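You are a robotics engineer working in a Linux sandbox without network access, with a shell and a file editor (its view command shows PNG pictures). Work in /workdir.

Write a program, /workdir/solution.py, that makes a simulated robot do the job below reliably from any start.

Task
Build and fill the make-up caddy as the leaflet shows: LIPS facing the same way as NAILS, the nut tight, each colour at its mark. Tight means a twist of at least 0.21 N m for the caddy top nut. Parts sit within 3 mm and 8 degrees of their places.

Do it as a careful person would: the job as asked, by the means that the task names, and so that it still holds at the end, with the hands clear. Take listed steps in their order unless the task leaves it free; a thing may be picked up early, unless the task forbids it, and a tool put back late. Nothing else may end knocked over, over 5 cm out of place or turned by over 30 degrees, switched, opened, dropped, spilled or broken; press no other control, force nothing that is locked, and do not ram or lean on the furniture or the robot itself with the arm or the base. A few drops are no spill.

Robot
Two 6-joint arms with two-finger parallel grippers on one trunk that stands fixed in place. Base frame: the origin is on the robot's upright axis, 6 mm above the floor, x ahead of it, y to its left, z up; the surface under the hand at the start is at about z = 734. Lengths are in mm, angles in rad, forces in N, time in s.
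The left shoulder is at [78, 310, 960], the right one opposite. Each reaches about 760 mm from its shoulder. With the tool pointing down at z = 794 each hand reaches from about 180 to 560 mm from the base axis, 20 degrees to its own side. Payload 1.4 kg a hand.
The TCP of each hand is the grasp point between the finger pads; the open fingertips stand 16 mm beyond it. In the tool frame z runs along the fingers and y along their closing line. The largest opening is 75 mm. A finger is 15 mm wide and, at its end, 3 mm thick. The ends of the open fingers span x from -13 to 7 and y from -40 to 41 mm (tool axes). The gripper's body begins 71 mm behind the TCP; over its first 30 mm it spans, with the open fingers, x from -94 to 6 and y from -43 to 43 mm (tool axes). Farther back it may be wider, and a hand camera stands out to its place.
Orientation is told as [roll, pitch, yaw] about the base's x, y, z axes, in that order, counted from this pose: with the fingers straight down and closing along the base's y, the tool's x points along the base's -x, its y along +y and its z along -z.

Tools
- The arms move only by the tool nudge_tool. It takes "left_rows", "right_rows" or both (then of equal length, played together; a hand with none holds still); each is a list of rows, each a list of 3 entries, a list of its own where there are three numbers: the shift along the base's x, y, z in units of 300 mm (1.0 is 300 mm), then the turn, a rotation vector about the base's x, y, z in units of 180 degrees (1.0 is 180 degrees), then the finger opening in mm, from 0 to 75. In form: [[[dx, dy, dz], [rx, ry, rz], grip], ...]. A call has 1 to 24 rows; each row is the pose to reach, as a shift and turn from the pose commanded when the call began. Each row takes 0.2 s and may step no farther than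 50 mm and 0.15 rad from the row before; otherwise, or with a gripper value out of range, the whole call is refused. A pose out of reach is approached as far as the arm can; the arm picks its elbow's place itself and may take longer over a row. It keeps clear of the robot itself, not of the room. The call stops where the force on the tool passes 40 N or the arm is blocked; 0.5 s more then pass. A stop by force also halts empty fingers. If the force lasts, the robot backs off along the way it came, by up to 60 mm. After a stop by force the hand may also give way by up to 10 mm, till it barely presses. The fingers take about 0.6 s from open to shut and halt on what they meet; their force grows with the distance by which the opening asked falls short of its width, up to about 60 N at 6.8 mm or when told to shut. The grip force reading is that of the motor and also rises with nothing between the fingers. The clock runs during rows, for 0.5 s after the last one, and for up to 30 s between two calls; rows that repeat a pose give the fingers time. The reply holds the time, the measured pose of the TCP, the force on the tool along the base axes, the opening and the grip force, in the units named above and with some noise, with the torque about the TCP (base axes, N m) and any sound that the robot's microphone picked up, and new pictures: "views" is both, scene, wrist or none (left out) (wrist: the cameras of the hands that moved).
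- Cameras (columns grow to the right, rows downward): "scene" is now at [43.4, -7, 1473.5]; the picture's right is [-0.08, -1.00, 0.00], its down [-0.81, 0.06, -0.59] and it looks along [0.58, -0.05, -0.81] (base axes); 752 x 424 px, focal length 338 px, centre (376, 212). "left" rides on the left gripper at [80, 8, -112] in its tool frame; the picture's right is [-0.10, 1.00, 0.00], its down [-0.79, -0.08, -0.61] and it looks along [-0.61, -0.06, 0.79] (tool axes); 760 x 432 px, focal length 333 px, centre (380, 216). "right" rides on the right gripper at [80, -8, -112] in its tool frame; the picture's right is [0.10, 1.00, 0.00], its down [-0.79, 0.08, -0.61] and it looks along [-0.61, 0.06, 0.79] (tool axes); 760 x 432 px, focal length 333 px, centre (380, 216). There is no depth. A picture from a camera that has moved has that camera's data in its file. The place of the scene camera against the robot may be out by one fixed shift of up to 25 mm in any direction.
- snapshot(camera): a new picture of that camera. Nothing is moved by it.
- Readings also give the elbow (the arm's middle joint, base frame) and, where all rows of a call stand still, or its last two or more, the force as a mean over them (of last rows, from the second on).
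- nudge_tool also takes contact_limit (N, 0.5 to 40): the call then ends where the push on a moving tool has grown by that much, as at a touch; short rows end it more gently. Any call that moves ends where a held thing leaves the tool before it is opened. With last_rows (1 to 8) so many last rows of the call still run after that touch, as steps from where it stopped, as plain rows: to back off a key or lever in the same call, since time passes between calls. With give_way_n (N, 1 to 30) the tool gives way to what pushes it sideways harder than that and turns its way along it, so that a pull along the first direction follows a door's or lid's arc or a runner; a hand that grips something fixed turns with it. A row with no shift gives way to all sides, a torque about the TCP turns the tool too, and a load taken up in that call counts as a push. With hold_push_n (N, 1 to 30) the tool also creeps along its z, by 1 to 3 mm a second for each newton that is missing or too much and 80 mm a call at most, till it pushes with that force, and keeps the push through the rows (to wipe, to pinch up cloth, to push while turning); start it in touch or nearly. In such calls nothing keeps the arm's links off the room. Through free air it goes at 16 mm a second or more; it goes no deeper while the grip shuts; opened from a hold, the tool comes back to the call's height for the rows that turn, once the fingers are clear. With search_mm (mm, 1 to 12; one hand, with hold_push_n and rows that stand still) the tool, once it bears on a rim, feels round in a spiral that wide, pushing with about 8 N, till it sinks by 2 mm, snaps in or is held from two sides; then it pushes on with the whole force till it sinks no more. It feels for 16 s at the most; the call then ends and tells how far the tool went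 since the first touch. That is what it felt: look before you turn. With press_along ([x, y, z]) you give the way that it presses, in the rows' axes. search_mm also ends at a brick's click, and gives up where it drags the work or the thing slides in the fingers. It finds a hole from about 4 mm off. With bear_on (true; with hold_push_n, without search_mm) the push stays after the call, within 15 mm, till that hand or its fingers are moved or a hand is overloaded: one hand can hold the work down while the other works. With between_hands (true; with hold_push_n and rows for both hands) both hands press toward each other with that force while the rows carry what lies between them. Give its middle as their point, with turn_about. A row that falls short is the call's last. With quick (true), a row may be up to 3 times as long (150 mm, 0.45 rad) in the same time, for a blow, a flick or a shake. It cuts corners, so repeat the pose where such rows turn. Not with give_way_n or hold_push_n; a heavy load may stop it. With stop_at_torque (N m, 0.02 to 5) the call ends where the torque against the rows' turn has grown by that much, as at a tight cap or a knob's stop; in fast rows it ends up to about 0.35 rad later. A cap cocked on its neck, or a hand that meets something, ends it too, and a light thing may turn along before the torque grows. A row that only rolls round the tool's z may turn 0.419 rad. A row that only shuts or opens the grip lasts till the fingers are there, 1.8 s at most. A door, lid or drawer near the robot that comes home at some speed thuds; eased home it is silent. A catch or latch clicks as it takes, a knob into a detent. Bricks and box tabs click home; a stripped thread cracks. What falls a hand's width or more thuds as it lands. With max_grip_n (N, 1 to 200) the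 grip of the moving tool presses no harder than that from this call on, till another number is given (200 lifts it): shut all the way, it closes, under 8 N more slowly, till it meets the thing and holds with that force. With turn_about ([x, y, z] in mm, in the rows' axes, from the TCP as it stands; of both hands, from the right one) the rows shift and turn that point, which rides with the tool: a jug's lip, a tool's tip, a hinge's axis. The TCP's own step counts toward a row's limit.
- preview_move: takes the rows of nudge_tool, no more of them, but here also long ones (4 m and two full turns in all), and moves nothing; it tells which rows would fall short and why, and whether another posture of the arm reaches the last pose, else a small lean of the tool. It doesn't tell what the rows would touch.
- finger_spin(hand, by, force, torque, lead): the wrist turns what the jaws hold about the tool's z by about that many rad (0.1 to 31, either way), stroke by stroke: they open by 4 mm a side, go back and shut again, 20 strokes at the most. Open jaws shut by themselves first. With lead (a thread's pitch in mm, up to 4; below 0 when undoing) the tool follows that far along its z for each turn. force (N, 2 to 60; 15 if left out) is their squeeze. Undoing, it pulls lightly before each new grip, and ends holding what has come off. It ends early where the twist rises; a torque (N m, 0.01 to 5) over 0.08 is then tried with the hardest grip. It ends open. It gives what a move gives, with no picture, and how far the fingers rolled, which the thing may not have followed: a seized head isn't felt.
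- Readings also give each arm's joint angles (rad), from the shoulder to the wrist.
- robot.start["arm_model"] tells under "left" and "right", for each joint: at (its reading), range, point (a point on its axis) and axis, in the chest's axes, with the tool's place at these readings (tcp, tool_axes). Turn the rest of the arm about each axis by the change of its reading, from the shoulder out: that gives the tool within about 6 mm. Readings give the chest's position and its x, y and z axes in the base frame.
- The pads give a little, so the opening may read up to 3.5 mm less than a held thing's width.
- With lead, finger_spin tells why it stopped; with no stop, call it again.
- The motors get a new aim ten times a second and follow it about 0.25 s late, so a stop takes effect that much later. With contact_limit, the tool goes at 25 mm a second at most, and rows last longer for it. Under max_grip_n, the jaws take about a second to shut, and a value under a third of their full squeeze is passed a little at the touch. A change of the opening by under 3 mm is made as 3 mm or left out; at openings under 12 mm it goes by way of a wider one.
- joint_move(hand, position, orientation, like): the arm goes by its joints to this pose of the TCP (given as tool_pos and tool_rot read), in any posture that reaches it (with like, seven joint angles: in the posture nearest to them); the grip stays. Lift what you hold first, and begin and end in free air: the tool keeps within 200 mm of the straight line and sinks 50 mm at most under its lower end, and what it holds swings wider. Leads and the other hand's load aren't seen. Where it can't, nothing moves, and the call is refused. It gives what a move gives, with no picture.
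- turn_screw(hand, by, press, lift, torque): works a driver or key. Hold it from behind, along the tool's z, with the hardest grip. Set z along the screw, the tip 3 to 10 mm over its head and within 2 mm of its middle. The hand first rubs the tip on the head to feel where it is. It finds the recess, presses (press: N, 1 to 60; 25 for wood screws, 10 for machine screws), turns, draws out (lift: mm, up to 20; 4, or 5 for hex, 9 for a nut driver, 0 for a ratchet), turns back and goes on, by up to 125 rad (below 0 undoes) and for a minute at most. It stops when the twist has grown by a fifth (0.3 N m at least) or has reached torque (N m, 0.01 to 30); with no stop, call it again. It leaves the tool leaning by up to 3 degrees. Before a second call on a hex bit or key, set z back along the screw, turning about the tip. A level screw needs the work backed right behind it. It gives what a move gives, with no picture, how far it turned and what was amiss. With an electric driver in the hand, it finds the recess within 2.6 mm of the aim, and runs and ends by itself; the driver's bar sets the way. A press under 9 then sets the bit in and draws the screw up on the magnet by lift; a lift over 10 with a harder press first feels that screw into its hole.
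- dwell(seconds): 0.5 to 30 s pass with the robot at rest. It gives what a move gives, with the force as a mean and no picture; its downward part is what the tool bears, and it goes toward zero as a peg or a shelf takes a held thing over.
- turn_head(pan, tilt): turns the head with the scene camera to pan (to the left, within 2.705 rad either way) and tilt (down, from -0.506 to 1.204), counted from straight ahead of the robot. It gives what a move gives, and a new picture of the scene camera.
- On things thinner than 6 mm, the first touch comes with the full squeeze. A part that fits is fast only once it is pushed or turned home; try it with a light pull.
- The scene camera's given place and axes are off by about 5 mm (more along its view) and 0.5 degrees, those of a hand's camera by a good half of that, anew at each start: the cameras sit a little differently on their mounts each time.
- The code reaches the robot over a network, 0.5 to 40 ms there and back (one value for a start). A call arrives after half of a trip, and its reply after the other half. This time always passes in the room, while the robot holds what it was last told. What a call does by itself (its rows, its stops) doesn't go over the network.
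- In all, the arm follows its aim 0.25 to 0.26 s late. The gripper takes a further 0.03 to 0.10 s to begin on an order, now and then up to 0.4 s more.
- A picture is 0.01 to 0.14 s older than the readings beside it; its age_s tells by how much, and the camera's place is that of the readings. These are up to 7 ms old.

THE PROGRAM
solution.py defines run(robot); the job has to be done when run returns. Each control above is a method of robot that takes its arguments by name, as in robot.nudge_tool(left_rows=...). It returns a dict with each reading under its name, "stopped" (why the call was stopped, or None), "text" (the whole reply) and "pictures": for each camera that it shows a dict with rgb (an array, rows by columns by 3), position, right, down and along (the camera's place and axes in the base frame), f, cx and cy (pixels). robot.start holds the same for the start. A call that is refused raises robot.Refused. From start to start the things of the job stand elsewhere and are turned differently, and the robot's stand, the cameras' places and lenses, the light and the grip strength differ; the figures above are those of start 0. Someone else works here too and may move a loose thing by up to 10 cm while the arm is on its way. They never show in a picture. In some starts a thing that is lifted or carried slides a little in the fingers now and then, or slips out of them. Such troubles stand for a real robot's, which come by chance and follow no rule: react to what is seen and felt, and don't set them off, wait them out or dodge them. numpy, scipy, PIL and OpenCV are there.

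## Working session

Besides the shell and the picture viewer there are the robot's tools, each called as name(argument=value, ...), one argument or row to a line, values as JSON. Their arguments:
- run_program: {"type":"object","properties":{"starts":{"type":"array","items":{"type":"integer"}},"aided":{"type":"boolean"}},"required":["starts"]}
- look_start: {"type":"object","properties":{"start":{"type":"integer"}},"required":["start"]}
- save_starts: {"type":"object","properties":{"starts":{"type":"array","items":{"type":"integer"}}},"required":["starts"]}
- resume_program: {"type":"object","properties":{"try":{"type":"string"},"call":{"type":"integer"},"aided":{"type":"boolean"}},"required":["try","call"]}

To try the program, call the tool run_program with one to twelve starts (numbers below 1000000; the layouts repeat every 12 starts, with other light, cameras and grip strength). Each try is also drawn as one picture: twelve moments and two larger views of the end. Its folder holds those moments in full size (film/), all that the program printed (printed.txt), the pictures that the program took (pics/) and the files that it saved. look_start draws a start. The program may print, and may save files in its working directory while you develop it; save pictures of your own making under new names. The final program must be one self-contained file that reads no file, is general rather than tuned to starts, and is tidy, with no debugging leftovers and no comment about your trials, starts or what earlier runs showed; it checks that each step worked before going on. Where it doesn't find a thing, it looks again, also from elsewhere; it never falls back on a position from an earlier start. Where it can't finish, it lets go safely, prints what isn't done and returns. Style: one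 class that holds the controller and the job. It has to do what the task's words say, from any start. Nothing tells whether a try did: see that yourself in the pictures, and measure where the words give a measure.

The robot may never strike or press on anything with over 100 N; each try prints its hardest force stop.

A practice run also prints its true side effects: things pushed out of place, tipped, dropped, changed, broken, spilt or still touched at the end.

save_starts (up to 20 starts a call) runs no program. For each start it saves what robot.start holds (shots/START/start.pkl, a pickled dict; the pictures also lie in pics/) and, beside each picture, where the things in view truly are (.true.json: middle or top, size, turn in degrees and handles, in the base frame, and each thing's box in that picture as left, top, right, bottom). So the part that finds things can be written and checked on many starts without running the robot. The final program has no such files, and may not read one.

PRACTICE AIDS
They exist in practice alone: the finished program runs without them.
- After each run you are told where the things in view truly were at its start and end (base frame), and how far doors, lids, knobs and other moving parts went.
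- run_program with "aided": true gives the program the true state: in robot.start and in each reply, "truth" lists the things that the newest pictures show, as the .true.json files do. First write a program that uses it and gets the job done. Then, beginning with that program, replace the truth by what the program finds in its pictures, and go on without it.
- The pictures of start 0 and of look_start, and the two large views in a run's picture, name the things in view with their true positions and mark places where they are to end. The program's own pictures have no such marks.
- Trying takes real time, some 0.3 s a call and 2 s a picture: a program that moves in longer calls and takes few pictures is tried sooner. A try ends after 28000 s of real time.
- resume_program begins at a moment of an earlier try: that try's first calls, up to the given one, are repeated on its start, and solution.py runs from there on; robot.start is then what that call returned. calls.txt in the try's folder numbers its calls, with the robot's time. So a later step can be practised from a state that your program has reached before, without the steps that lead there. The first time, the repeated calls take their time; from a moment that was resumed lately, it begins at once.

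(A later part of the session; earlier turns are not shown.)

```bash
cd /workdir; cat dev/src/p4.py | sed -n 1,330p
```

```text
# ---------------------------------------------------------------- room to move

ROBOT_BOXES = np.array([[-100, 0, 868, 278, 430, 42], [-100, 0, 1200, 220, 200, 350],
                        [60, 300, 940, 65, 50, 45], [60, -300, 940, 65, 50, 45]], float)
TABLE_BOX = np.array([[500, 0, -500, 2000, 2000, 500]], float)
SWING_RADIUS = 550.0
AWKWARD = 5.5  # how much dearer than the best pick a way of handling may be before a better one is prepared


def gather_boxes(groups):
    """Joins groups (pose, boxes [centre, half size] in its frame) for box_distance."""
    axes, centres, halves = [], [], []
    for pose, boxes in groups:
        axes += [pose[:3, :3]] * len(boxes)
        centres.append(boxes[:, :3] + pose[:3, 3] @ pose[:3, :3])
        halves.append(boxes[:, 3:])
    return np.array(axes), np.vstack(centres), np.vstack(halves)


def box_distance(boxes, pose, balls, enough=40.0):
    """The least distance between boxes and balls in the frame of pose; below 0 they overlap."""
    axes, centres, halves = boxes
    points = apply(pose, balls[:, :3])
    middle = points.mean(0)
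    extent = (norm(points - middle, axis=1) + balls[:, 3]).max()
    near = (np.abs(middle @ axes - centres) - halves).max(1) < extent + enough
    if not near.any():
        return enough
    out = np.abs(axes[near].transpose(0, 2, 1) @ points.T - centres[near, :, None]) - halves[near, :, None]
    distance = norm(np.maximum(out, 0), axis=1) + np.minimum(out.max(1), 0) - balls[:, 3]
    return min(enough, float(distance.min()))


def fences(tray, side):
    """Boxes that stand for whatever is behind a tray and on its outer side."""
    axes = shift(*tray[:3, 3]) @ turn(Z, wrap(yaw_of(tray), QUARTER))
    return axes, np.array([[410, 0, 0, 200, 500, 300], [0, 250 * side, 0, 135, 100, 116]], float)


def shape_balls(shape):
    return np.c_[shape.coarse.points, shape.coarse.bevel]


class CaddyBuilder:
    """Holds what is known of the room and the robot, drives the arms and does the job."""

    def __init__(self, robot):
        self.robot = robot
        self.frames, self.covariance = [], np.zeros((0, 0))
        self.table = self.add_frame("table", None, shift(z=738), [0, 0, 10, 0, 0, 0])
        self.scene = self.add_frame("scene", None, IDENTITY, np.zeros(6))
        self.arms = [self.add_arm(name) for name in SIDES]
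        self.things, self.fences, self.steps = [], [], []
        self.base, = self.add_things("base", base_shape(), ["wood"])
        self.trays = self.add_things("tray", tray_shape(), ["tray"] * 2)
        self.tier, = self.add_things("tier", tier_shape(), ["wood"])
        self.dividers = self.add_things("divider", divider_shape(), ["wood"] * 4)
        self.nut, = self.add_things("nut", nut_shape(), ["brass"])
        self.varnishes = self.add_things("varnish", varnish_shape(), VARNISH_POCKETS)
        self.lipsticks = self.add_things("lipstick", lipstick_shape(), ["lipstick"] * 6)

    # ------------------------------------------------------------ the estimate

    def add_frame(self, name, parent, pose, sigma, **more):
        """A pose against a parent frame, whose error is a part of the filter's state."""
        count = len(self.covariance)
        self.covariance = block_diag(self.covariance, spread(sigma)) if count else spread(sigma)
        self.frames.append(Record(index=slice(count, count + 6), name=name, parent=parent, pose=pose,
                                  arm=None, **more))
        return self.frames[-1]

    def add_arm(self, name):
        side, start = SIDES[name], self.robot.start
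        q, count = read_joints(start, name), len(self.covariance)
        self.covariance = block_diag(self.covariance, spread(JOINT_ERROR))
        arm = Record(index=slice(count, count + 6), name=name, side=side, q=q, command=q, offsets=np.zeros(6),
                     droop=np.zeros(6), gap=start[name + "_finger_gap"], opening=75.0, held=None, grasp=None,
                     twist=0.0, busy=True, adrift=False, rest=side * max(0.0, -q[0]))
        arm.shoulder = self.add_frame("shoulder", None, shoulder_pose(side) @ turn(Y, -0.013),
                                      [9, 3, 2, 0.002, 0.006, 0.001])
        arm.tool = self.add_frame("tool", arm.shoulder, IDENTITY, np.zeros(6))
        arm.tool.arm = arm
        mount = inverse(shoulder_pose(side) @ arm_chain(side, q)[0]) @ camera_pose(start["pictures"][name])
        arm.camera = self.add_frame(name, arm.tool, mount, [2, 2, 3, 0.003, 0.003, 0.003])
        return arm

    def add_things(self, kind, shape, colours):
        things = [self.add_frame(f"{colour} {kind}" if len(set(colours)) > 1 else kind, self.table, IDENTITY,
                                 np.zeros(6), kind=kind, shape=shape, colour=colour, fit=None, found=False,
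                                 known=False, strayed=False, sightings=0, area=None, tints=[], ends=math.inf,
                                 misses=[], duds=[])
                  for colour in colours]
        self.things += things
        return things

    def true_joints(self, arm):
        return arm.q + arm.offsets + arm_sag(arm.side, arm.q) + JOINT_PLAY * np.tanh((arm.q - arm.command) / 0.003)

    def pose(self, frame):
        """Where a frame is thought to be, in the robot's base frame."""
        if frame is None:
            return IDENTITY
        link = arm_chain(frame.arm.side, self.true_joints(frame.arm))[0] if frame.arm else IDENTITY
        return self.pose(frame.parent) @ link @ frame.pose

    def place_of(self, frame):
        return self.pose(frame)[:3, 3]

    def relative(self, origin, frame):
        return inverse(self.pose(origin)) @ self.pose(frame)

    def on_table(self, pose):
        return shift(*pose[:2, 3], self.place_of(self.table)[Z]) @ turn(Z, yaw_of(pose))

    def riders(self, thing):
        """A thing and all that sits on it."""
        return [thing] + [rider for other in self.things if other.parent is thing for rider in self.riders(other)]

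    def placed(self, thing):
        """Whether a thing has been found, and so has what it sits on."""
        return thing.found and (thing.parent not in self.things or self.placed(thing.parent))

    def sensitivity(self, origin, frame):
        """How the state's errors move a frame against another, as a twist in its own axes."""
        slope = np.zeros((6, len(self.covariance)))
        for link, sign in ((frame, 1), (origin, -1)):
            while link is not None:
                slope[:, link.index] += sign * adjoint(self.pose(link))
                if link.arm:
                    jacobian = arm_jacobian(link.arm.side, self.true_joints(link.arm))
                    slope[:, link.arm.index] += sign * adjoint(self.pose(link.parent)) @ jacobian
                link = link.parent
        return adjoint(inverse(self.pose(frame))) @ slope

    def put(self, frame, parent, pose, covariance):
        """Starts a frame's estimate afresh at a pose in the base frame."""
        frame.parent, frame.pose = parent, inverse(self.pose(parent)) @ pose
        self.forget(frame, covariance)

    def rehang(self, frame, parent):
        """Ties a frame to another parent, keeping what is known of it."""
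        change = np.eye(len(self.covariance))
        change[frame.index] = self.sensitivity(parent, frame)
        frame.parent, frame.pose = parent, self.relative(parent, frame)
        self.covariance = change @ self.covariance @ change.T

    def forget(self, part, covariance):
        self.covariance[part.index] = self.covariance[:, part.index] = 0
        self.loosen(part, covariance)

    def loosen(self, part, covariance):
        self.covariance[part.index, part.index] += covariance

    def read(self, reply, moved=None):
        for arm in self.arms:
            if arm.name + "_joint angles" in reply:
                q = read_joints(reply, arm.name)
                travel = np.abs(q - arm.q).max()
                arm.q, arm.gap, arm.twist = q, reply[arm.name + "_finger_gap"], reply[arm.name + "_ft_torque"][Z]
                if travel > 0.004 or arm is moved:
                    self.loosen(arm, travel * spread(JOINT_ERROR / 25))
                    self.loosen(arm.shoulder, travel * spread([0.3, 0.3, 0.3, 0, 0, 0]))
                    arm.tool.pose = IDENTITY
                    root = adjoint(inverse(arm_chain(arm.side, q)[0])) @ arm_jacobian(arm.side, q) * JOINT_WOBBLE
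                    self.forget(arm.tool, root @ root.T + spread([0.25] * 3 + [0.001] * 3))

    # ------------------------------------------------------------ looking

    def blockers(self, view, without):
        into = inverse(self.pose(view.camera))
        return [(into @ self.pose(thing), thing.shape) for thing in self.things
                if self.placed(thing) and thing is not without]

    def expect(self, view, frame, shape):
        """A frame's pose before a camera, the covariance of that pose, and how it depends on the state."""
        pose, slope = self.relative(view.camera, frame), self.sensitivity(view.camera, frame)
        floor = np.repeat([0.1, 0.15 / shape.size], 3)
        if frame in self.dividers and edge_on(frame, pose):
            floor += [3, 0, 3, 0, 0.08, 0]
        return pose, slope @ self.covariance @ slope.T + spread(floor, shift(*shape.centre)), slope

    def allow_for_slip(self, view, arm):
        """Loosens the estimate of a held thing if the view fits clearly better with a slip in the fingers."""
        thing = arm.held
        (expected, prior, _), blockers = self.expect(view, thing, thing.shape), self.blockers(view, thing)
        if edge_on(thing, expected) or thing.kind not in FLAT_ALONG and view.camera is not arm.camera:
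            return
        slip = spread([4.5, 0.2, 4.5, 0.005, 0.17, 0.005], arm.grasp.pose)
        slip += spread([0, 0, 0, 0, 0, 0.3 * (thing in self.varnishes)])
        calm, moved = (fit_shape(view, thing.shape, thing.colour, expected, covariance, blockers)
                       for covariance in (prior, prior + slip))
        if calm and moved and moved.quality > GOOD_FIT and moved.edges > calm.edges + 0.1:
            self.loosen(thing, slip)

    def measure(self, view, frame, shape, colour, blockers, start=None):
        """Fits a frame's shape where it is expected, and corrects the estimate by a good fit."""
        expected, prior, slope = self.expect(view, frame, shape)
        if start is None:
            fit = fit_shape(view, shape, colour, expected, prior, blockers)
        else:
            fit = refine(view, shape, colour, expected, prior, start, blockers)
        if fit and frame is self.base:
            matches = [spot_match(view, shape, fit.pose @ turn(Z, k * QUARTER), blockers) for k in range(4)]
            fit.quality *= max(matches) < 0.8 or matches[0] > 0.3 or not matches[0]
        if fit and fit.quality > GOOD_FIT:
            stiffness = np.linalg.inv(prior)
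            gain = self.covariance @ slope.T @ stiffness
            self.covariance -= gain @ (prior - np.linalg.inv(stiffness + fit.information)) @ gain.T
            self.covariance = (self.covariance + self.covariance.T) / 2
            step = gain @ fit.twist
            for part in self.frames:
                part.pose = part.pose @ from_twist(step[part.index])
            for arm in self.arms:
                arm.offsets = arm.offsets + step[arm.index]
        return fit

    def sees(self, view, thing, start=None):
        """Measures a thing in a view and tells whether it is there."""
        blockers = self.blockers(view, thing)
        gleaming = thing in self.lipsticks and thing.parent is self.tier
        thing.fit = self.measure(view, thing, thing.shape, None if gleaming else thing.colour, blockers, start)
        if not self.in_sight(thing):
            return False
        if thing.strayed and thing.parent is self.table:
            self.prop_up(thing, self.place_of(view.camera))
        if thing.fit.quality > SURE_FIT + 0.08 * (thing in self.dividers) and self.telling(thing, thing.fit, 0.4):
            thing.sightings += 1
        index, weight = visible_skin(view, thing.shape, thing.fit.pose, blockers)
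        sides = view.soft[index][(weight > 0.1) & (np.abs(thing.shape.skin[:, 5]) < 0.5)]
        if len(sides) > 2:
            thing.tints.append(np.median(sides, axis=0) / view.white)
        return True

    def prop_up(self, thing, eye):
        """Moves the estimate of a thing toward the eye if it has sunk into what the thing rests on."""
        balls, sight = shape_balls(thing.shape), eye - self.place_of(thing)
        points = apply(self.pose(thing), balls[:, :3])
        sunk = self.place_of(self.table)[Z] + self.support(thing, points).min() - (points[:, Z] - balls[:, 3]).min()
        if sunk > 0:
            thing.pose = shift(*sight * sunk / max(sight[Z], 50)) @ thing.pose
            self.loosen(thing, spread(sunk * np.array([0.4, 0.4, 0.4, 0.005, 0.005, 0.005])))

    @staticmethod
    def telling(thing, fit, share):
        """Whether enough of a thing shows in a fit to tell it from other edges."""
        return fit.share > share and not edge_on(thing, fit.pose, 0.12)

    @staticmethod
    def in_sight(thing):
        return bool(thing.fit and thing.fit.quality > GOOD_FIT)

    def should_show(self, view, thing):
        """Whether a view had to show a loose thing well. One that is not yet confirmed is doubted sooner."""
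        share = 0.3 if thing.sightings < 2 and thing is not self.base else 0.5
        return (thing.parent is self.table and thing.fit and (thing.fit.share > share or thing.fit.length > 500)
                and unit(self.place_of(view.camera) - self.place_of(thing))[Z] > GRAZING)

    def picture(self, arm=None):
        camera = arm.camera if arm else self.scene
        view = make_view(self.robot.snapshot(camera=camera.name)["pictures"][camera.name])
        view.camera = camera
        for each in self.arms:
            cover_hand(view, self.relative(camera, each.tool), each.gap)
            if each is not arm:
                cover_balls(view, inverse(self.pose(camera)), self.arm_balls(each)[1 if arm else 0:])
        return view

    def support(self, thing, points):
        """The height over the table of what a thing would rest on at these points."""
        if thing.parent is self.base:
            return np.full(len(points), TIER_SEAT)
        height = np.zeros(len(points))
        floor = RAIL_TOP if thing is self.tier else TRAY_FLOOR
        tops = [(tray, floor) for tray in self.trays] + [(self.base, BASE_TOP)]
        for below, top in tops + [(self.tier, TIER_SEAT + TIER_TOP)] * (self.tier.parent is self.base):
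            if below.found and thing.kind not in ("base", "tray"):
                local = apply(inverse(self.pose(below)), points)
                height[(np.abs(local[:, :2]) < below.shape.boxes[:, 3:5].max(0)).all(1)] = top
        return height

    def candidates(self, view, thing, rest, near, radius, depth):
        """Poses of a thing, resting as in rest, that put its middle on a pixel of its colour."""
        shape, camera, table = thing.shape, self.pose(view.camera), self.place_of(self.table)[Z]
        rows, columns = np.nonzero(colour_map(view, thing.colour) > 0.6)
        rays = pixel_rays(view, rows, columns) @ camera[:3, :3].T
        centre = apply(rest, shape.centre)
        cell, places = shape.size / 16, []
        for height in (0.0, TRAY_FLOOR, RAIL_TOP, BASE_TOP, TIER_SEAT, TIER_SEAT + TIER_TOP):
            distance = (table + height + centre[Z] - camera[Z, 3]) / np.minimum(rays[:, Z], -1e-3)
            points = camera[:3, 3] + rays * distance[:, None]
            points = points[(distance < depth[rows, columns]) & (norm(points[:, :2] - near[:2], axis=1) < radius)
                            & (unit(rays)[:, Z] < -GRAZING) & (self.support(thing, points) == height)]
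            places.append(level(np.unique(np.rint(points[:, :2] / cell), axis=0) * cell, table + height))
        period = 2 * math.pi / (shape.turns if abs(rest[Z, Z]) > 0.9 else 1)
        turns = [turn(Z, yaw) @ shift(*-centre[:2]) @ rest for yaw in np.arange(0, period - 0.01, 10 * DEG)]
        places = np.vstack(places)
        poses = np.tile(turns, (len(places), 1, 1))
        poses[:, :3, 3] += places.repeat(len(turns), 0)
        return poses

    def leeway(self, thing):
        """How far a thing's height and lean may differ from those of a plain rest; more once the work has begun."""
        if self.steps:
            return {"tier": (14, 0.22), "base": (8, 0.045), "nut": (4, 0.025)}.get(thing.kind, (8, 0.2))
        return {"tier": (10, 0.15), "base": (8, 0.015), "tray": (3, 0.015)}.get(thing.kind, (2, 0.025))

    def suspicion(self, thing, centre):
        """What speaks against a place for a thing: a twin there, false finds, the leaflet behind the trays."""
        if any(norm(centre - apply(self.pose(twin), twin.shape.centre)) < thing.shape.size / 5
               for twin in self.things if twin.found and twin.kind == thing.kind and twin is not thing):
            return 1.0
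        left, right = map(self.place_of, self.trays)
        behind = (thing.kind in LOW_GRIPS and np.cross(centre - right, unit(left - right))[Z] > 110
                  and not self.support(thing, centre[None])[0])
        return 0.2 * behind + 0.04 * sum(norm(centre - place) < thing.shape.size / 3 for place in thing.duds)

    def best_match(self, view, thing, area, others):
        """The best fit of a thing within an area that keeps out of the boxes of others."""
        shape, camera, (near, radius) = thing.shape, self.pose(view.camera), area
        into, blockers = inverse(camera), self.blockers(view, thing)
        depth = depth_map(view, blockers)
        core = np.r_[shape.centre, 0][None] if shape.spots or self.steps else shape_balls(shape)
        load = [(self.relative(thing, rider), rider.shape) for rider in self.riders(thing)[1:]]
        rise, lean = self.leeway(thing)
        scale = max(2.0, shape.size * view.f / norm(near - camera[:3, 3]) / 28)
        matches = []
        for attitude in attitudes(thing.kind) if self.steps else [IDENTITY]:
            poses = self.candidates(view, thing, resting(shape, attitude), near, radius, depth)
            if len(poses):
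```

```bash
cd /workdir; cat dev/src/p4.py | sed -n 330,610p
```

```text
            if len(poses):
                poses = poses[np.argsort(-rate_poses(view, shape, thing.colour, into @ poses, scale, depth))[:1500]]
            for _ in range(8 if shape.size > 150 else 5):
                if not len(poses):
                    break
                pose = poses[0]
                poses = poses[(norm(poses[:, :3, 3] - pose[:3, 3], axis=1) > shape.size / 8)
                              | ((poses[:, :3, :3] * pose[:3, :3]).sum((1, 2)) < 2.8)]
                axes = inverse(pose) @ shift(*apply(pose, shape.centre))
                prior = spread([shape.size / 25 + rise / 2] * 2 + [rise, lean, lean, 0.1], axes)
                hiding = blockers + [(into @ pose @ at, rider) for at, rider in load]
                fit = fit_shape(view, shape, thing.colour, into @ pose, prior, hiding, depth)
                if (fit and self.telling(thing, fit, 0.3)
                        and box_distance(others, camera @ fit.pose, core) > (-30 if shape.spots else -5)):
                    fit.quality -= max(0.0, borrowed(view, shape, fit.pose, blockers) - 0.15)
                    fit.quality -= self.suspicion(thing, apply(camera @ fit.pose, shape.centre))
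                    matches.append(Record(fit=fit, pose=pose, blockers=hiding))
        return max(matches, key=lambda match: match.fit.quality + 0.2 * match.fit.share, default=None)

    def hunt(self, view, thing, bar=SURE_FIT):
        """Searches a view for a thing and takes it into the estimate. A covered base is found by its tier."""
        marker = self.tier if self.tier.parent is thing else thing
        shape, mount = marker.shape, self.relative(thing, marker)
        others = self.obstacles(without=self.riders(thing) + self.trays)
        match = self.best_match(view, marker, thing.area, others)
        thing.fit = match and match.fit
        if not match or match.fit.quality < bar:
            return False
        facing = IDENTITY
        if shape.spots:
            ahead, back = (spot_match(view, shape, match.fit.pose @ turn(Z, angle), match.blockers)
                           for angle in (0, math.pi))
            habit = 0.6 * math.cos(yaw_of(match.pose) - yaw_of(self.pose(marker))) if thing.known else 0.0
            if max(ahead, back) < 0.55 and abs(ahead - back + habit) < 0.5:
                return False
            facing = turn(Z, math.pi * (ahead - back + habit < 0))
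        pose = match.pose @ facing @ inverse(mount)
        pose = self.on_table(pose) if thing is self.base else pose
        axes = inverse(pose) @ shift(*apply(pose, thing.shape.centre))
        rise, lean = (6, 0.03) if thing in self.trays else (0.4, 0.6 / thing.shape.size)
        upset = thing is not self.base or tilt_of(self.pose(view.camera) @ match.fit.pose) > 2 * DEG
        if thing is self.tier or self.steps and upset:
            rise, lean = self.leeway(thing)
        self.put(thing, self.table, pose, spread([60, 60, rise, lean, lean, 0.5], axes))
        thing.sightings, thing.tints, thing.found = 0, [], True
        thing.strayed = bool(self.steps) and thing.kind in LOW_GRIPS
        if self.steps and thing.kind in ("lipstick", "nut"):
            thing.ends = 0.0 if has_fallen(pose) else 15.0
        thing.found = self.sees(view, marker, match.fit.pose @ facing)
        thing.known |= thing.found
        return thing.found

    def check_ends(self, view, thing):
        """Turns the estimate of a part end over end once the views so far speak for that."""
        flip, blockers = turn_about(thing.shape.centre, [math.pi, 0, 0]), self.blockers(view, thing)
        kept, flipped = (end_evidence(view, thing, thing.fit.pose @ way, blockers) for way in (IDENTITY, flip))
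        thing.ends += kept - flipped
        if thing.ends < 0:
            thing.ends, thing.sightings = -thing.ends, 1
            self.put(thing, self.table, self.pose(thing) @ flip,
                     spread([4, 4, 4, 0.06, 0.06, 0.02], shift(*thing.shape.centre)))

    def doubt(self, thing):
        """Gives up the place of a thing that a view had to show, unless its edges there still speak for it."""
        if thing.sightings < 2 and thing is not self.base:
            thing.found = thing.known = thing.fit.edges > 0.78 and thing.fit.surprise < 3
        elif not (self.tier.parent is thing and self.in_sight(self.tier)):
            thing.found = thing.fit.quality > 0.4 or thing.fit.edges > 0.52
        if thing.strayed and not thing.found:
            thing.duds.append(apply(self.pose(thing), thing.shape.centre))

    def observe(self, view):
        """Measures all that a hand's camera shows, and searches the view for what is missing."""
        arm, shown = view.camera.parent.arm, []
        self.loosen(self.tier, spread([0, 0, 0, 0, 0, 0.03 * (self.tier.parent is self.base)]))
        for thing in self.things:
            thing.fit = None
            if self.placed(thing) and thing.kind != "tray":
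                line = outline(view, thing.shape, self.relative(view.camera, thing), self.blockers(view, thing))
                if line.share > 0.3 or line.length > 250:
                    shown.append((line.length, thing))
        shown = [thing for _, thing in sorted(shown, key=lambda entry: -entry[0])]
        for each in self.arms:
            if each.held:
                self.allow_for_slip(view, each)
        missed = [thing for thing in shown if not self.sees(view, thing)]
        if missed and all(thing in missed for thing in shown if thing is not arm.held):
            self.loosen(arm.tool, 9 * self.covariance[arm.tool.index, arm.tool.index])
        for thing in missed:
            if self.should_show(view, thing):
                play = 7 if thing is self.base else 2
                self.loosen(thing, spread([play, play, 0.2, 0.005, 0.005, 1.5 * play / thing.shape.size]))
            if not self.sees(view, thing) and self.should_show(view, thing):
                self.doubt(thing)
        for bar in (0.82, SURE_FIT):
            absent = []
            for thing in self.things:
                hopeful = bar > SURE_FIT or self.in_sight(thing) or not thing.fit
                if thing.area and not thing.found and hopeful and thing.name not in absent:
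                    absent += [] if self.hunt(view, thing, bar) else [thing.name]
        for thing in self.things:
            if thing.ends < 60 and thing.found and thing.parent is self.table and self.in_sight(thing):
                self.check_ends(view, thing)

    def look(self, arm):
        self.observe(self.picture(arm))

    def calibrate_camera(self, arm):
        """Finds the hand camera's true place on the hand from the outline of the fingers."""
        for gap in (75, 30, 52):
            self.grip(arm, gap)
            view = self.picture(arm)
            view.covered[3:-3, 3:-3] = 0
            self.measure(view, arm.tool, finger_shape(arm.gap, arm.camera.pose[Y, 3]), None, [])

    # ------------------------------------------------------------ moving

    def solve(self, arm, pose, margin=0.03):
        """The command that brings the tool truly to a pose, or None."""
        q = arm_joints(arm.side, inverse(arm.shoulder.pose) @ pose)
        if q is None:
            return None
        q = q - arm.offsets + arm.droop
        if (q < JOINT_RANGE[0] + margin).any() or (q > JOINT_RANGE[1] - margin).any():
            return None
        return q - arm_sag(arm.side, q)

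    def tool_at(self, arm, command):
        q = command - arm.droop
        return arm.shoulder.pose @ arm_chain(arm.side, q + arm.offsets + arm_sag(arm.side, q))[0]

    def leaned(self, arm, pose, pivot=None, margin=0.1, most=70):
        """The pose, tipped about pivot toward or away from the shoulder till it is in reach, or None."""
        pivot = pose[:3, 3] if pivot is None else pivot
        axes = shift(*pivot) @ turn(Z, self.heading(arm, pivot))
        local = inverse(axes) @ pose
        for angle in sorted(np.arange(-min(most, 30), most + 1, 1.5), key=abs):
            tipped = axes @ turn(Y, -angle * DEG) @ local
            if self.solve(arm, tipped, margin) is not None:
                return tipped
        return None

    def play(self, arm, commands, **options):
        """Plays one row for each joint command. Tells whether all ran; a stop resets the commands of both arms."""
        for first in range(0, len(commands), 24):
            batch, start = commands[first:first + 24], arm_chain(arm.side, arm.command)[0]
            poses = [arm_chain(arm.side, q)[0] for q in batch]
            rows = [[((pose[:3, 3] - start[:3, 3]) / 300).tolist(),
                     (to_twist(pose @ inverse(start))[3:] / math.pi).tolist(), arm.opening] for pose in poses]
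            reply = self.robot.nudge_tool(**{arm.name + "_rows": rows}, **options)
            arm.command = batch[-1]
            self.read(reply, arm)
            if reply["stopped"] or any("out of reach" in key for key in reply):
                for each in self.arms if reply["stopped"] else [arm]:
                    each.command, each.adrift = each.q, True
                return False
        return True

    def restate(self, arm):
        """Commands an arm outright to stay where it is, if a call that was cut short has left its command unsure."""
        if arm.adrift:
            command = np.clip(arm.q + arm.droop, *JOINT_RANGE)
            pose = shoulder_pose(arm.side) @ arm_chain(arm.side, command)[0] @ DOWN
            angles = Rotation.from_matrix(pose[:3, :3]).as_euler("xyz")
            with suppress(self.robot.Refused):
                self.read(self.robot.joint_move(hand=arm.name, position=pose[:3, 3].tolist(),
                                                orientation=angles.tolist(), like=np.insert(command, 2, 0).tolist()))
                arm.command, arm.adrift = command, False

    def ramp(self, arm, start, end, step):
        """Joint commands from start to end, at most step mm (or as many fifths of a degree) apart."""
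        count = 1
        while True:
            commands = np.linspace(start, end, count + 1)
            poses = [arm_chain(arm.side, q)[0] for q in commands]
            twists = np.array([to_twist(inverse(a) @ b) for a, b in zip(poses, poses[1:])])
            worst = max(norm(twists[:, :3], axis=1).max(), 300 * norm(twists[:, 3:], axis=1).max()) / step
            if worst <= 1:
                return list(commands[1:])
            count = max(count + 1, int(count * worst))

    def grip(self, arm, opening):
        arm.opening = float(min(opening, 75))
        self.play(arm, [arm.command] * 3)

    def obstacles(self, arm=None, without=(), extra=()):
        """Boxes round all that is known; for an arm, round the other arm too."""
        groups = [(IDENTITY, ROBOT_BOXES), (self.pose(self.table), TABLE_BOX), *self.fences, *extra]
        groups += [(self.pose(thing), thing.shape.boxes) for thing in self.things
                   if thing.known and not thing.parent.arm and thing not in without]
        if arm:
            balls = self.arm_balls(self.other(arm))
            groups.append((IDENTITY, np.c_[balls, balls[:, 3], balls[:, 3]]))
        return gather_boxes(groups)

    def other(self, arm):
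        return self.arms[arm is self.arms[0]]

    def arm_balls(self, arm):
        """A whole arm, roughly, as balls in the base frame."""
        tool, joints, _ = arm_chain(arm.side, self.true_joints(arm))
        hand = np.array([[0, 0, -10, 42], [-42, 0, -75, 62], [-44, 0, -130, 48], [75, 0, -125, 36]])
        links = np.vstack([np.linspace(a, b, 6) for a, b in zip(joints[1:3], joints[2:4])] + [joints[4]])
        points = apply(arm.shoulder.pose, np.vstack([apply(tool, hand[:, :3]), links]))
        return np.c_[points, np.r_[hand[:, 3], np.full(len(links), 48)]]

    def load_balls(self, arm):
        balls = hand_balls(arm.side, round(max(arm.gap, arm.opening)))
        if arm.held:
            load = shape_balls(arm.held.shape)
            balls = np.vstack([balls, np.c_[apply(arm.held.pose, load[:, :3]), load[:, 3]]])
        return balls

    def way_out(self, arm, pose, height, swinging):
        """Commands that lead from a pose up to a height and, ahead of a swing, in from the back of the table."""
        outward, rise = pose[:2, 3] - arm.shoulder.pose[:2, 3], max(0.0, height - pose[Z, 3])
        moves = [shift(z=rise)] if rise > 5 else []
        if swinging and norm(outward) > SWING_RADIUS + 10:
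            moves.append(shift(*SWING_RADIUS * unit(outward) - outward, rise))
        vias = [self.leaned(arm, move @ pose) for move in moves]
        return [self.solve(arm, via) for via in vias if via is not None]

    def travel(self, arm, pose, step=40.0):
        """Goes to a pose by the lowest way that keeps clear of everything."""
        self.restate(arm)
        boxes, balls = self.obstacles(arm), self.load_balls(arm)
        start, (goal,) = self.tool_at(arm, arm.command), self.commands_for(arm, [pose])
        ends = [(end[:2, 3], box_distance(boxes, end, balls, 27) - 2) for end in (start, pose)]
        low, best = min(start[Z, 3], pose[Z, 3]), None
        for height in low + np.array([0, 40, 80, 120, 160, 210, 270]):
            out, back = (self.way_out(arm, end, height, abs(goal[0] - arm.command[0]) > 0.15) for end in (start, pose))
            corners = [arm.command, *out, *back[::-1], goal]
            lack = 0.0
            for a, b in zip(corners, corners[1:]):
                for q in self.ramp(arm, a, b, 20):
                    at = self.tool_at(arm, q)
                    wanted = min(np.interp(norm(at[:2, 3] - place), [0, 150], [room, 25]) for place, room in ends)
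                    lack = math.hypot(lack, max(0.0, wanted - box_distance(boxes, at, balls)))
            if best is None or lack < best[0] - 1:
                best = lack, corners
            if lack < 1:
                break
        commands = []
        for a, b in zip(best[1], best[1][1:]):
            commands += self.ramp(arm, a, b, step) + [b]
        return self.play(arm, commands)

    def heading(self, arm, point):
        x, y, _ = point - arm.shoulder.pose[:3, 3]
        return math.atan2(y, x)

    def park(self, arm):
        """Folds an arm up, its camera toward the base. It stays over the table, where the room is known."""
        target = self.place_of(self.base) + 60 * UP
        outward = min(arm.side * arm.rest, arm.side * self.heading(arm, target) + 1.25)
        wrists = product(np.linspace(0.9, 1.4, 4), np.linspace(0.9, 2.24, 9), np.linspace(-1.8, 1.8, 13))
        poses = [self.tool_at(arm, np.r_[-outward, FOLDED, wrist]) for wrist in wrists]
        sights = np.array([unit(apply(inverse(pose @ arm.camera.pose), target)) for pose in poses])
        self.travel(arm, poses[np.argmax(sights @ PAST_FINGERS - 0.06 * np.array(poses)[:, Z, Z])])

    def engage(self, arm):
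        """Clears the work area of the other arm."""
        if self.other(arm).busy:
            self.park(self.other(arm))
        arm.busy, self.other(arm).busy = True, False

    def point_at(self, arm, point, distance, yaw=0.0, tilt=0.0):
        """Puts a point into the free part of a hand's view (yaw counts from the arm's heading), if it can."""
        pose = pointing(point, self.heading(arm, point) + yaw, tilt) @ shift(0.4 * distance - 35, 0, -distance)
        pose = self.leaned(arm, pose, point)
        if pose is not None and box_distance(self.obstacles(arm), pose, self.load_balls(arm)) > 25:
            return self.travel(arm, pose)
        return False
```

```bash
cd /workdir; cat dev/src/p5.py dev/src/p8.py
```

```text
    # ------------------------------------------------------------ finding

    def survey_table(self):
        """Raises the hands out of the scene camera's view, and finds the base and the trays with it."""
        large = [self.base] + self.trays
        for arm in self.arms:
            self.play(arm, self.ramp(arm, arm.command, np.r_[-arm.side * arm.rest, RAISED], 45))
        for pan, tilt in ((0, 1.0), (-0.3, 0.95), (0.3, 0.95), (0, 0.8), (0, 1.15)):
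            picture = self.robot.turn_head(pan=pan, tilt=tilt)["pictures"]["scene"]
            self.put(self.scene, None, camera_pose(picture), spread([12, 12, 14, 0.01, 0.01, 0.01]))
            view = self.picture()
            for thing in sorted(large, key=lambda thing: not thing.found):
                thing.area = (self.place_of(self.base), 450) if self.base.found else (np.array([500.0, 0, 740]), 700)
                if not (thing.found and self.sees(view, thing)):
                    self.hunt(view, thing, 0.74)
            self.trays.sort(key=lambda tray: -self.place_of(tray)[Y])
            if all(thing.found for thing in large):
                return
        raise RuntimeError("the base or a tray was not found")

    @staticmethod
    def is_certain(thing):
        """Whether a thing was seen well twice, and which of its ends is which."""
        return thing.found and thing.sightings >= 2 and thing.ends > 12

    def search(self, arm, things):
        """Looks round the things' area, and then farther afield, till each is certain."""
        views = [(0, 0, 220, 0), (0, 0, 200, 45), (0, 0, 200, -45), (-70, 0, 170, 25), (-70, 0, 170, -25),
                 (70, 0, 170, 25), (70, 0, 170, -25), (0, 0, 170, 80), (0, 0, 170, -80), (0, 110, 220, 10),
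                 (0, -110, 220, -10), (-140, 0, 220, 0), (0, 0, 260, 30), (0, 0, 260, -30)]
        self.engage(arm)
        if not arm.held:
            self.grip(arm, 75)
        for count, (x, y, distance, yaw) in enumerate(views):
            wanted = [thing for thing in things if not self.is_certain(thing)]
            if not wanted:
                break
            for thing in wanted:
                thing.area = thing.area[0], min(thing.area[1] + 25 * (count > 2), 330)
            middle = self.place_of(things[0]) if len(things) == 1 and things[0].found else wanted[0].area[0]
            point = np.r_[middle[:2] + [x, y], self.place_of(self.table)[Z] + 40]
            if self.point_at(arm, point, distance, yaw * DEG):
                self.look(arm)
        return all(thing.found for thing in things)

    def calibrate_arm(self, arm):
        """Learns an arm's errors from looking at the base from several sides."""
        middle = self.place_of(self.base) + BASE_TOP * UP
        self.engage(arm)
        self.point_at(arm, middle, 260)
        self.calibrate_camera(arm)
        good = 0
        for distance, yaw in ((260, 0), (210, 50), (210, -50), (300, 25), (300, -25), (350, 0)):
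            if good < 3 and self.point_at(arm, middle, distance, yaw * DEG):
                good += self.sees(self.picture(arm), self.base)
        if not good:
            raise RuntimeError(f"the {arm.name} hand's camera does not find the base")

    def name_lipsticks(self):
        """Gives each lipstick the colour that suits it best beside the others."""
        tints = np.float32([[np.median(thing.tints or [np.ones(3)], axis=0) for thing in self.lipsticks]])
        seen, typical = cv2.cvtColor(tints, cv2.COLOR_RGB2HSV)[0][:, None], np.array(list(LIPSTICK_TINTS.values()))
        cost = (np.abs(wrap(seen[..., 0] - typical[:, 0], 360)) / 8 + np.abs(seen[..., 1] - typical[:, 1]) / 0.12
                + np.abs(np.log(seen[..., 2] / typical[:, 2])) / 0.35)
        for thing, column in zip(self.lipsticks, linear_sum_assignment(cost)[1]):
            thing.colour = list(LIPSTICK_TINTS)[column]
            thing.name = f"{thing.colour} lipstick"

    def survey(self):
        self.survey_table()
        loads = [self.dividers + [self.tier, self.nut], self.lipsticks + self.varnishes]
        for arm, tray in zip(self.arms, self.trays):
            self.fences.append(fences(self.pose(tray), arm.side))
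            arm.rest = arm.side * max(arm.side * arm.rest, arm.side * self.heading(arm, self.place_of(tray)))
        for arm, tray, things in list(zip(self.arms, self.trays, loads))[::-1]:
            self.calibrate_arm(arm)
            for thing in things:
                thing.area = self.place_of(tray), 200 if thing is self.tier else 160
            if not self.search(arm, things):
                raise RuntimeError("not found: " + ", ".join(thing.name for thing in things if not thing.found))
            self.put(tray, self.table, self.on_table(self.pose(tray)), spread(np.zeros(6)))
        for thing in self.things:
            thing.area = self.place_of(thing), 170
        self.name_lipsticks()

    # ------------------------------------------------------------ planning

    def effort(self, arm, pose, boxes, opening):
        """What speaks against a tool pose: joints near their ends, and little room round the hand."""
        q = None if pose is None else self.solve(arm, pose)
        if q is None or norm(pose[:2, 3] - self.other(arm).shoulder.pose[:2, 3]) < 285:
            return math.inf
        room = box_distance(boxes, pose, hand_balls(arm.side, round(opening)), 14)
        strain = np.maximum(0, 1 - np.minimum(q - JOINT_RANGE[0], JOINT_RANGE[1] - q) / 0.4)
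        return 3 * strain @ strain + ((14 - room) / 6) ** 2 if room > 1.5 else math.inf

    def grasp_pose(self, arm, thing, exact, margin=0.1):
        """The tool's pose nearest to the exact one of a grasp, and the lean between them."""
        pose = self.leaned(arm, exact, margin=margin, most=9 if thing.kind in ("divider", "tier") else 0)
        return pose, 0.0 if pose is None else norm(to_twist(inverse(exact) @ pose)[3:])

    def picks(self, thing, at=None, gone=()):
        """The ways to pick a thing up where it is (or at a pose), as (cost, arm, grasp), the best first."""
        boxes, at, ways = self.obstacles(without=[thing, *gone]), self.pose(thing) if at is None else at, []
        own = gather_boxes([(IDENTITY, thing.shape.boxes)])
        options = grasps(thing.kind) + (low_grasps(thing.kind) if has_fallen(at) and thing.kind in LOW_GRIPS else [])
        near = [arm for arm in self.arms if norm(at[:2, 3] - arm.shoulder.pose[:2, 3]) < 730]
        for arm, grasp in product(near, options):
            pose, lean = self.grasp_pose(arm, thing, at @ grasp.pose)
            cost = grasp.cost + lean / (2 * DEG) + self.effort(arm, pose, boxes, grasp.opening)
            shut = hand_balls(arm.side, round(grasp.width + 2))
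            if (cost < math.inf and box_distance(own, grasp.pose, shut[shut[:, 3] > 0]) > 5
                    and box_distance(boxes, pose, shut) > 0.5):
                cost += sum(used is arm and np.trace(inverse(hold) @ grasp.pose) > 3.8 for used, hold in thing.misses)
                ways.append((cost, arm, grasp))
        return sorted(ways, key=lambda way: way[0])

    def plan(self, picks, goals, boxes, entering=None):
        """The cheapest pick that can also be set down at one of the goals, or led into it as a kind of part."""
        best = Record(cost=math.inf)
        for cost, arm, grasp in picks:
            if cost >= best.cost:
                break
            for number, goal in enumerate(goals):
                total = cost + self.effort(arm, goal @ grasp.pose, boxes, grasp.width + 8)
                if total < best.cost and entering:
                    total += self.corners(arm, entering, goal, grasp.pose, grasp.width, boxes)[0][0]
                if total < best.cost and self.solve(arm, shift(z=35) @ goal @ grasp.pose, 0.1) is not None:
                    best = Record(cost=total, arm=arm, grasp=grasp, goal=number)
        return best

    def corners(self, arm, kind, goal, hold, width, boxes):
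        """The corners of a seat that a part can be led into, as (cost, signs), the handiest first."""
        depth, ways = ENTRIES[kind][0], [(20.0, (0, 0))]
        for signs in product((1, -1), repeat=2) if any(ENTRIES[kind][1]) else [(0, 0)]:
            cost = sum(self.effort(arm, goal @ entry_pose(kind, signs, height, back, 1) @ hold, boxes, width)
                       for height, back in ((depth - 6, 0), (depth + 32, 1)))
            ways.append((cost / 4 + 6 * (kind == "divider" and signs[X] < 0), signs))
        ways = sorted(way for way in ways if way[0] < math.inf)
        return ways[:-1] or ways

    def list_steps(self):
        """The leaflet's steps. Seats are the equally good poses of a part on its holder."""
        def step(thing, holder, seat):
            seats = [seat @ turn(Z, 2 * math.pi * k / thing.shape.turns) for k in range(thing.shape.turns)]
            return Record(thing=thing, holder=holder, seats=[seat] if thing is self.tier else seats, done=False)

        named = {thing.name: thing for thing in self.things}
        self.dividers.sort(key=lambda thing: self.place_of(thing)[X])
        return ([step(thing, self.base, turn(Z, k * QUARTER) @ shift(50, 0, SLOT_FLOOR))
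                 for k, thing in zip((0, 2, 1, 3), self.dividers)]
                + [step(named[colour + " varnish"], self.base, shift(*at, VARNISH_FLOOR))
                   for colour, at in VARNISH_POCKETS.items()]
                + [step(self.tier, self.base, shift(z=TIER_SEAT)), step(self.nut, self.base, shift(z=NUT_SEAT))]
                + [step(named[colour + " lipstick"], self.tier, shift(*at, LIPSTICK_FLOOR))
                   for colour, at in LIPSTICK_POCKETS.items()])

    def work_route(self):
        """The base's route to a place near both shoulders with room to turn, or None if it is well placed."""
        boxes = self.obstacles(without=self.riders(self.base))
        disc = np.c_[level(ring(141, corners=48), 12), np.zeros(48)]
        left, right = (arm.shoulder.pose[:2, 3] for arm in self.arms)

        def cost(place, margin=11.0):
            room = box_distance(boxes, self.pose(self.table) @ shift(*place), disc)
            return (max(norm(place - left) + 40, norm(place - right)) + 1.2 * max(0, 345 - place[X])
                    + 5 * max(0, 300 - place[X]) + 100 * max(0.0, margin - room))

        here = self.place_of(self.base)[:2]
        for place in sorted(np.array(list(product(range(270, 500, 10), range(-300, 301, 10)))), key=cost):
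            if cost(here, 2.0) < cost(place) + 35:
                break
            route = self.drag_route(place)
            if route is not None:
                return route
        return None

    def best_turn(self, steps):
        """The turn of the base that suits these steps best, the first above all."""
        now, riders, options = self.pose(self.base), self.riders(self.base), []
        parts = [step.thing for step in steps]
        picks = [self.picks(thing, gone=parts[:k]) for k, thing in enumerate(parts)]
        for angle in np.arange(-180, 180, 15) * DEG:
            pose = now @ turn(Z, angle)
            groups = [(pose @ self.relative(self.base, thing), thing.shape.boxes) for thing in riders]
            moved, costs = list(riders), []
            for step, ways in zip(steps, picks):
                holder = pose @ shift(z=TIER_SEAT if step.holder is self.tier else 0)
                moved.append(step.thing)
                boxes = self.obstacles(without=moved, extra=groups)
                way = self.plan(ways, [holder @ seat for seat in step.seats], boxes, step.thing.kind)
                costs.append(min(way.cost - ways[0][0], 9) if ways else 0)
                groups.append((holder @ step.seats[0], step.thing.shape.boxes))
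            options.append((sum(costs) + costs[0] + 100 * (costs[0] > AWKWARD) + 1.5 * abs(angle), angle))
        return min(options)[1]


    # ------------------------------------------------------------ the nut

    def orbit(self, arm, pose):
        """Commands that carry a tool pose clockwise round the post, as far as the wrist allows."""
        post = self.pose(self.base)
        middle = self.heading(arm, post[:3, 3]) - yaw_of(pose @ DOWN)
        commands = [self.solve(arm, post @ turn(Z, middle + angle) @ inverse(post) @ pose, 0.1)
                    for angle in np.linspace(1.7, -1.7, 25)]
        runs = [list(run) for lacking, run in groupby(commands, lambda q: q is None) if not lacking]
        if max(map(len, runs), default=0) < 5:
            raise RuntimeError("the post is out of reach")
        return np.array(max(runs, key=len))

    def start_nut(self, arm, step):
        """Sets the held nut on the stud. Tells whether it sank onto the thread."""
        for _ in range(6):
            first = self.tool_at(arm, self.orbit(arm, self.entry(step, step.seats[0], (0, 0), 15))[0])
            seat = shift(z=NUT_SEAT) @ turn(Z, yaw_of(inverse(self.pose(self.base)) @ first @ self.nut.pose))
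            if not self.hover(arm, step, seat, (0, 0), 1.2):
                continue
            for sway, height in (([(0, 0)] * 3, 8.4), (ring(1, corners=6), 10)):
                pose = self.entry(step, seat, (0, 0), 8)
                self.work(arm, self.place_of(self.nut), [(pose, np.r_[way, -1.5], 4) for way in [*sway, (0, 0)]])
                self.watch(arm)
                if self.is_near(step, 2.5, height):
                    return True
            self.rise(arm, 15)
        return False

    def resists(self, arm):
        """Inches the nut on while it bites, leaning on it so that the base holds. Tells whether it came tight."""
        pose, place = self.tool_at(arm, arm.q + arm.droop), self.place_of(self.nut)
        for angle in np.arange(0.085, 0.9, 0.055):
            goal = self.solve(arm, turn_about(place, -angle * UP) @ pose)
            if goal is None:
                break
            goal = goal + self.push(arm, place, -5 * UP)
            self.play(arm, self.ramp(arm, arm.command, goal, 6) + [goal] * 2)
            if not (self.holds(arm) and BITING_TWIST < arm.twist < FULL_TWIST):
                break
        return self.holds(arm) and arm.twist > TIGHT_TWIST

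    def stroke(self, arm, step, commands):
        """Turns the held nut along commands. Tells whether it came tight."""
        commands = commands + self.push(arm, self.place_of(self.nut), -2 * UP)
        while len(commands) > 1 and self.holds(arm):
            rows = self.ramp(arm, arm.command, commands[1], 44) + list(commands[2:])
            ran = self.play(arm, rows[:24], stop_at_torque=0.33)
            if self.holds(arm) and (not ran or self.offset(step)[Z] < 1.5) and self.resists(arm):
                return True
            commands = commands[len(commands) if ran else 1 + norm(commands - arm.q, axis=1).argmin():]
        return False

    def tighten(self, arm, step):
        """Turns the held nut down, stroke by stroke, and lets go. Tells whether it came tight."""
        upright = grasps("nut")[0]
        commands = self.orbit(arm, self.entry(step, step.seats[0], (0, 0), self.offset(step)[Z]))
        for count in range(MOST_STROKES + 1):
            tight = self.stroke(arm, step, commands)
            if not count and self.holds(arm) and self.offset(step)[Z] > THREAD_START:
                self.play(arm, self.ramp(arm, arm.command, commands[-2], 44) + list(commands[-3::-1]))
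                self.rise(arm, 20)
                return False
            on_post = self.pose(self.base) @ shift(z=NUT_SEAT + np.clip(self.offset(step)[Z], 0, 8))
            if tight or count == MOST_STROKES:
                self.release(arm, self.base, on_post, 46, 0.3)
                self.loosen(self.base, spread([3, 3, 0, 0, 0, 0.15]))
                return tight
            self.unclasp(arm, self.base, on_post, 46, 0.3)
            commands = self.orbit(arm, on_post @ upright.pose)
            back = commands[:1 + norm(commands - arm.q, axis=1).argmin():2][::-1]
            self.play(arm, self.ramp(arm, arm.command, back[0], 40) + list(back[1:]), quick=True)
            self.shake(arm, back[-1], 2.0, 8)
            self.look(arm)
            if not self.base.found:
                self.rise(arm, 40)
                return False
            commands = self.orbit(arm, self.pose(self.base) @ shift(z=self.nut.pose[Z, 3]) @ upright.pose)
            spin = turn(Z, yaw_of(self.relative(self.nut, arm.tool) @ DOWN))
            self.clasp(arm, self.nut, Record(pose=spin @ upright.pose, width=upright.width))
            if not self.holds(arm):
                raise RuntimeError("it came off the post")
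```

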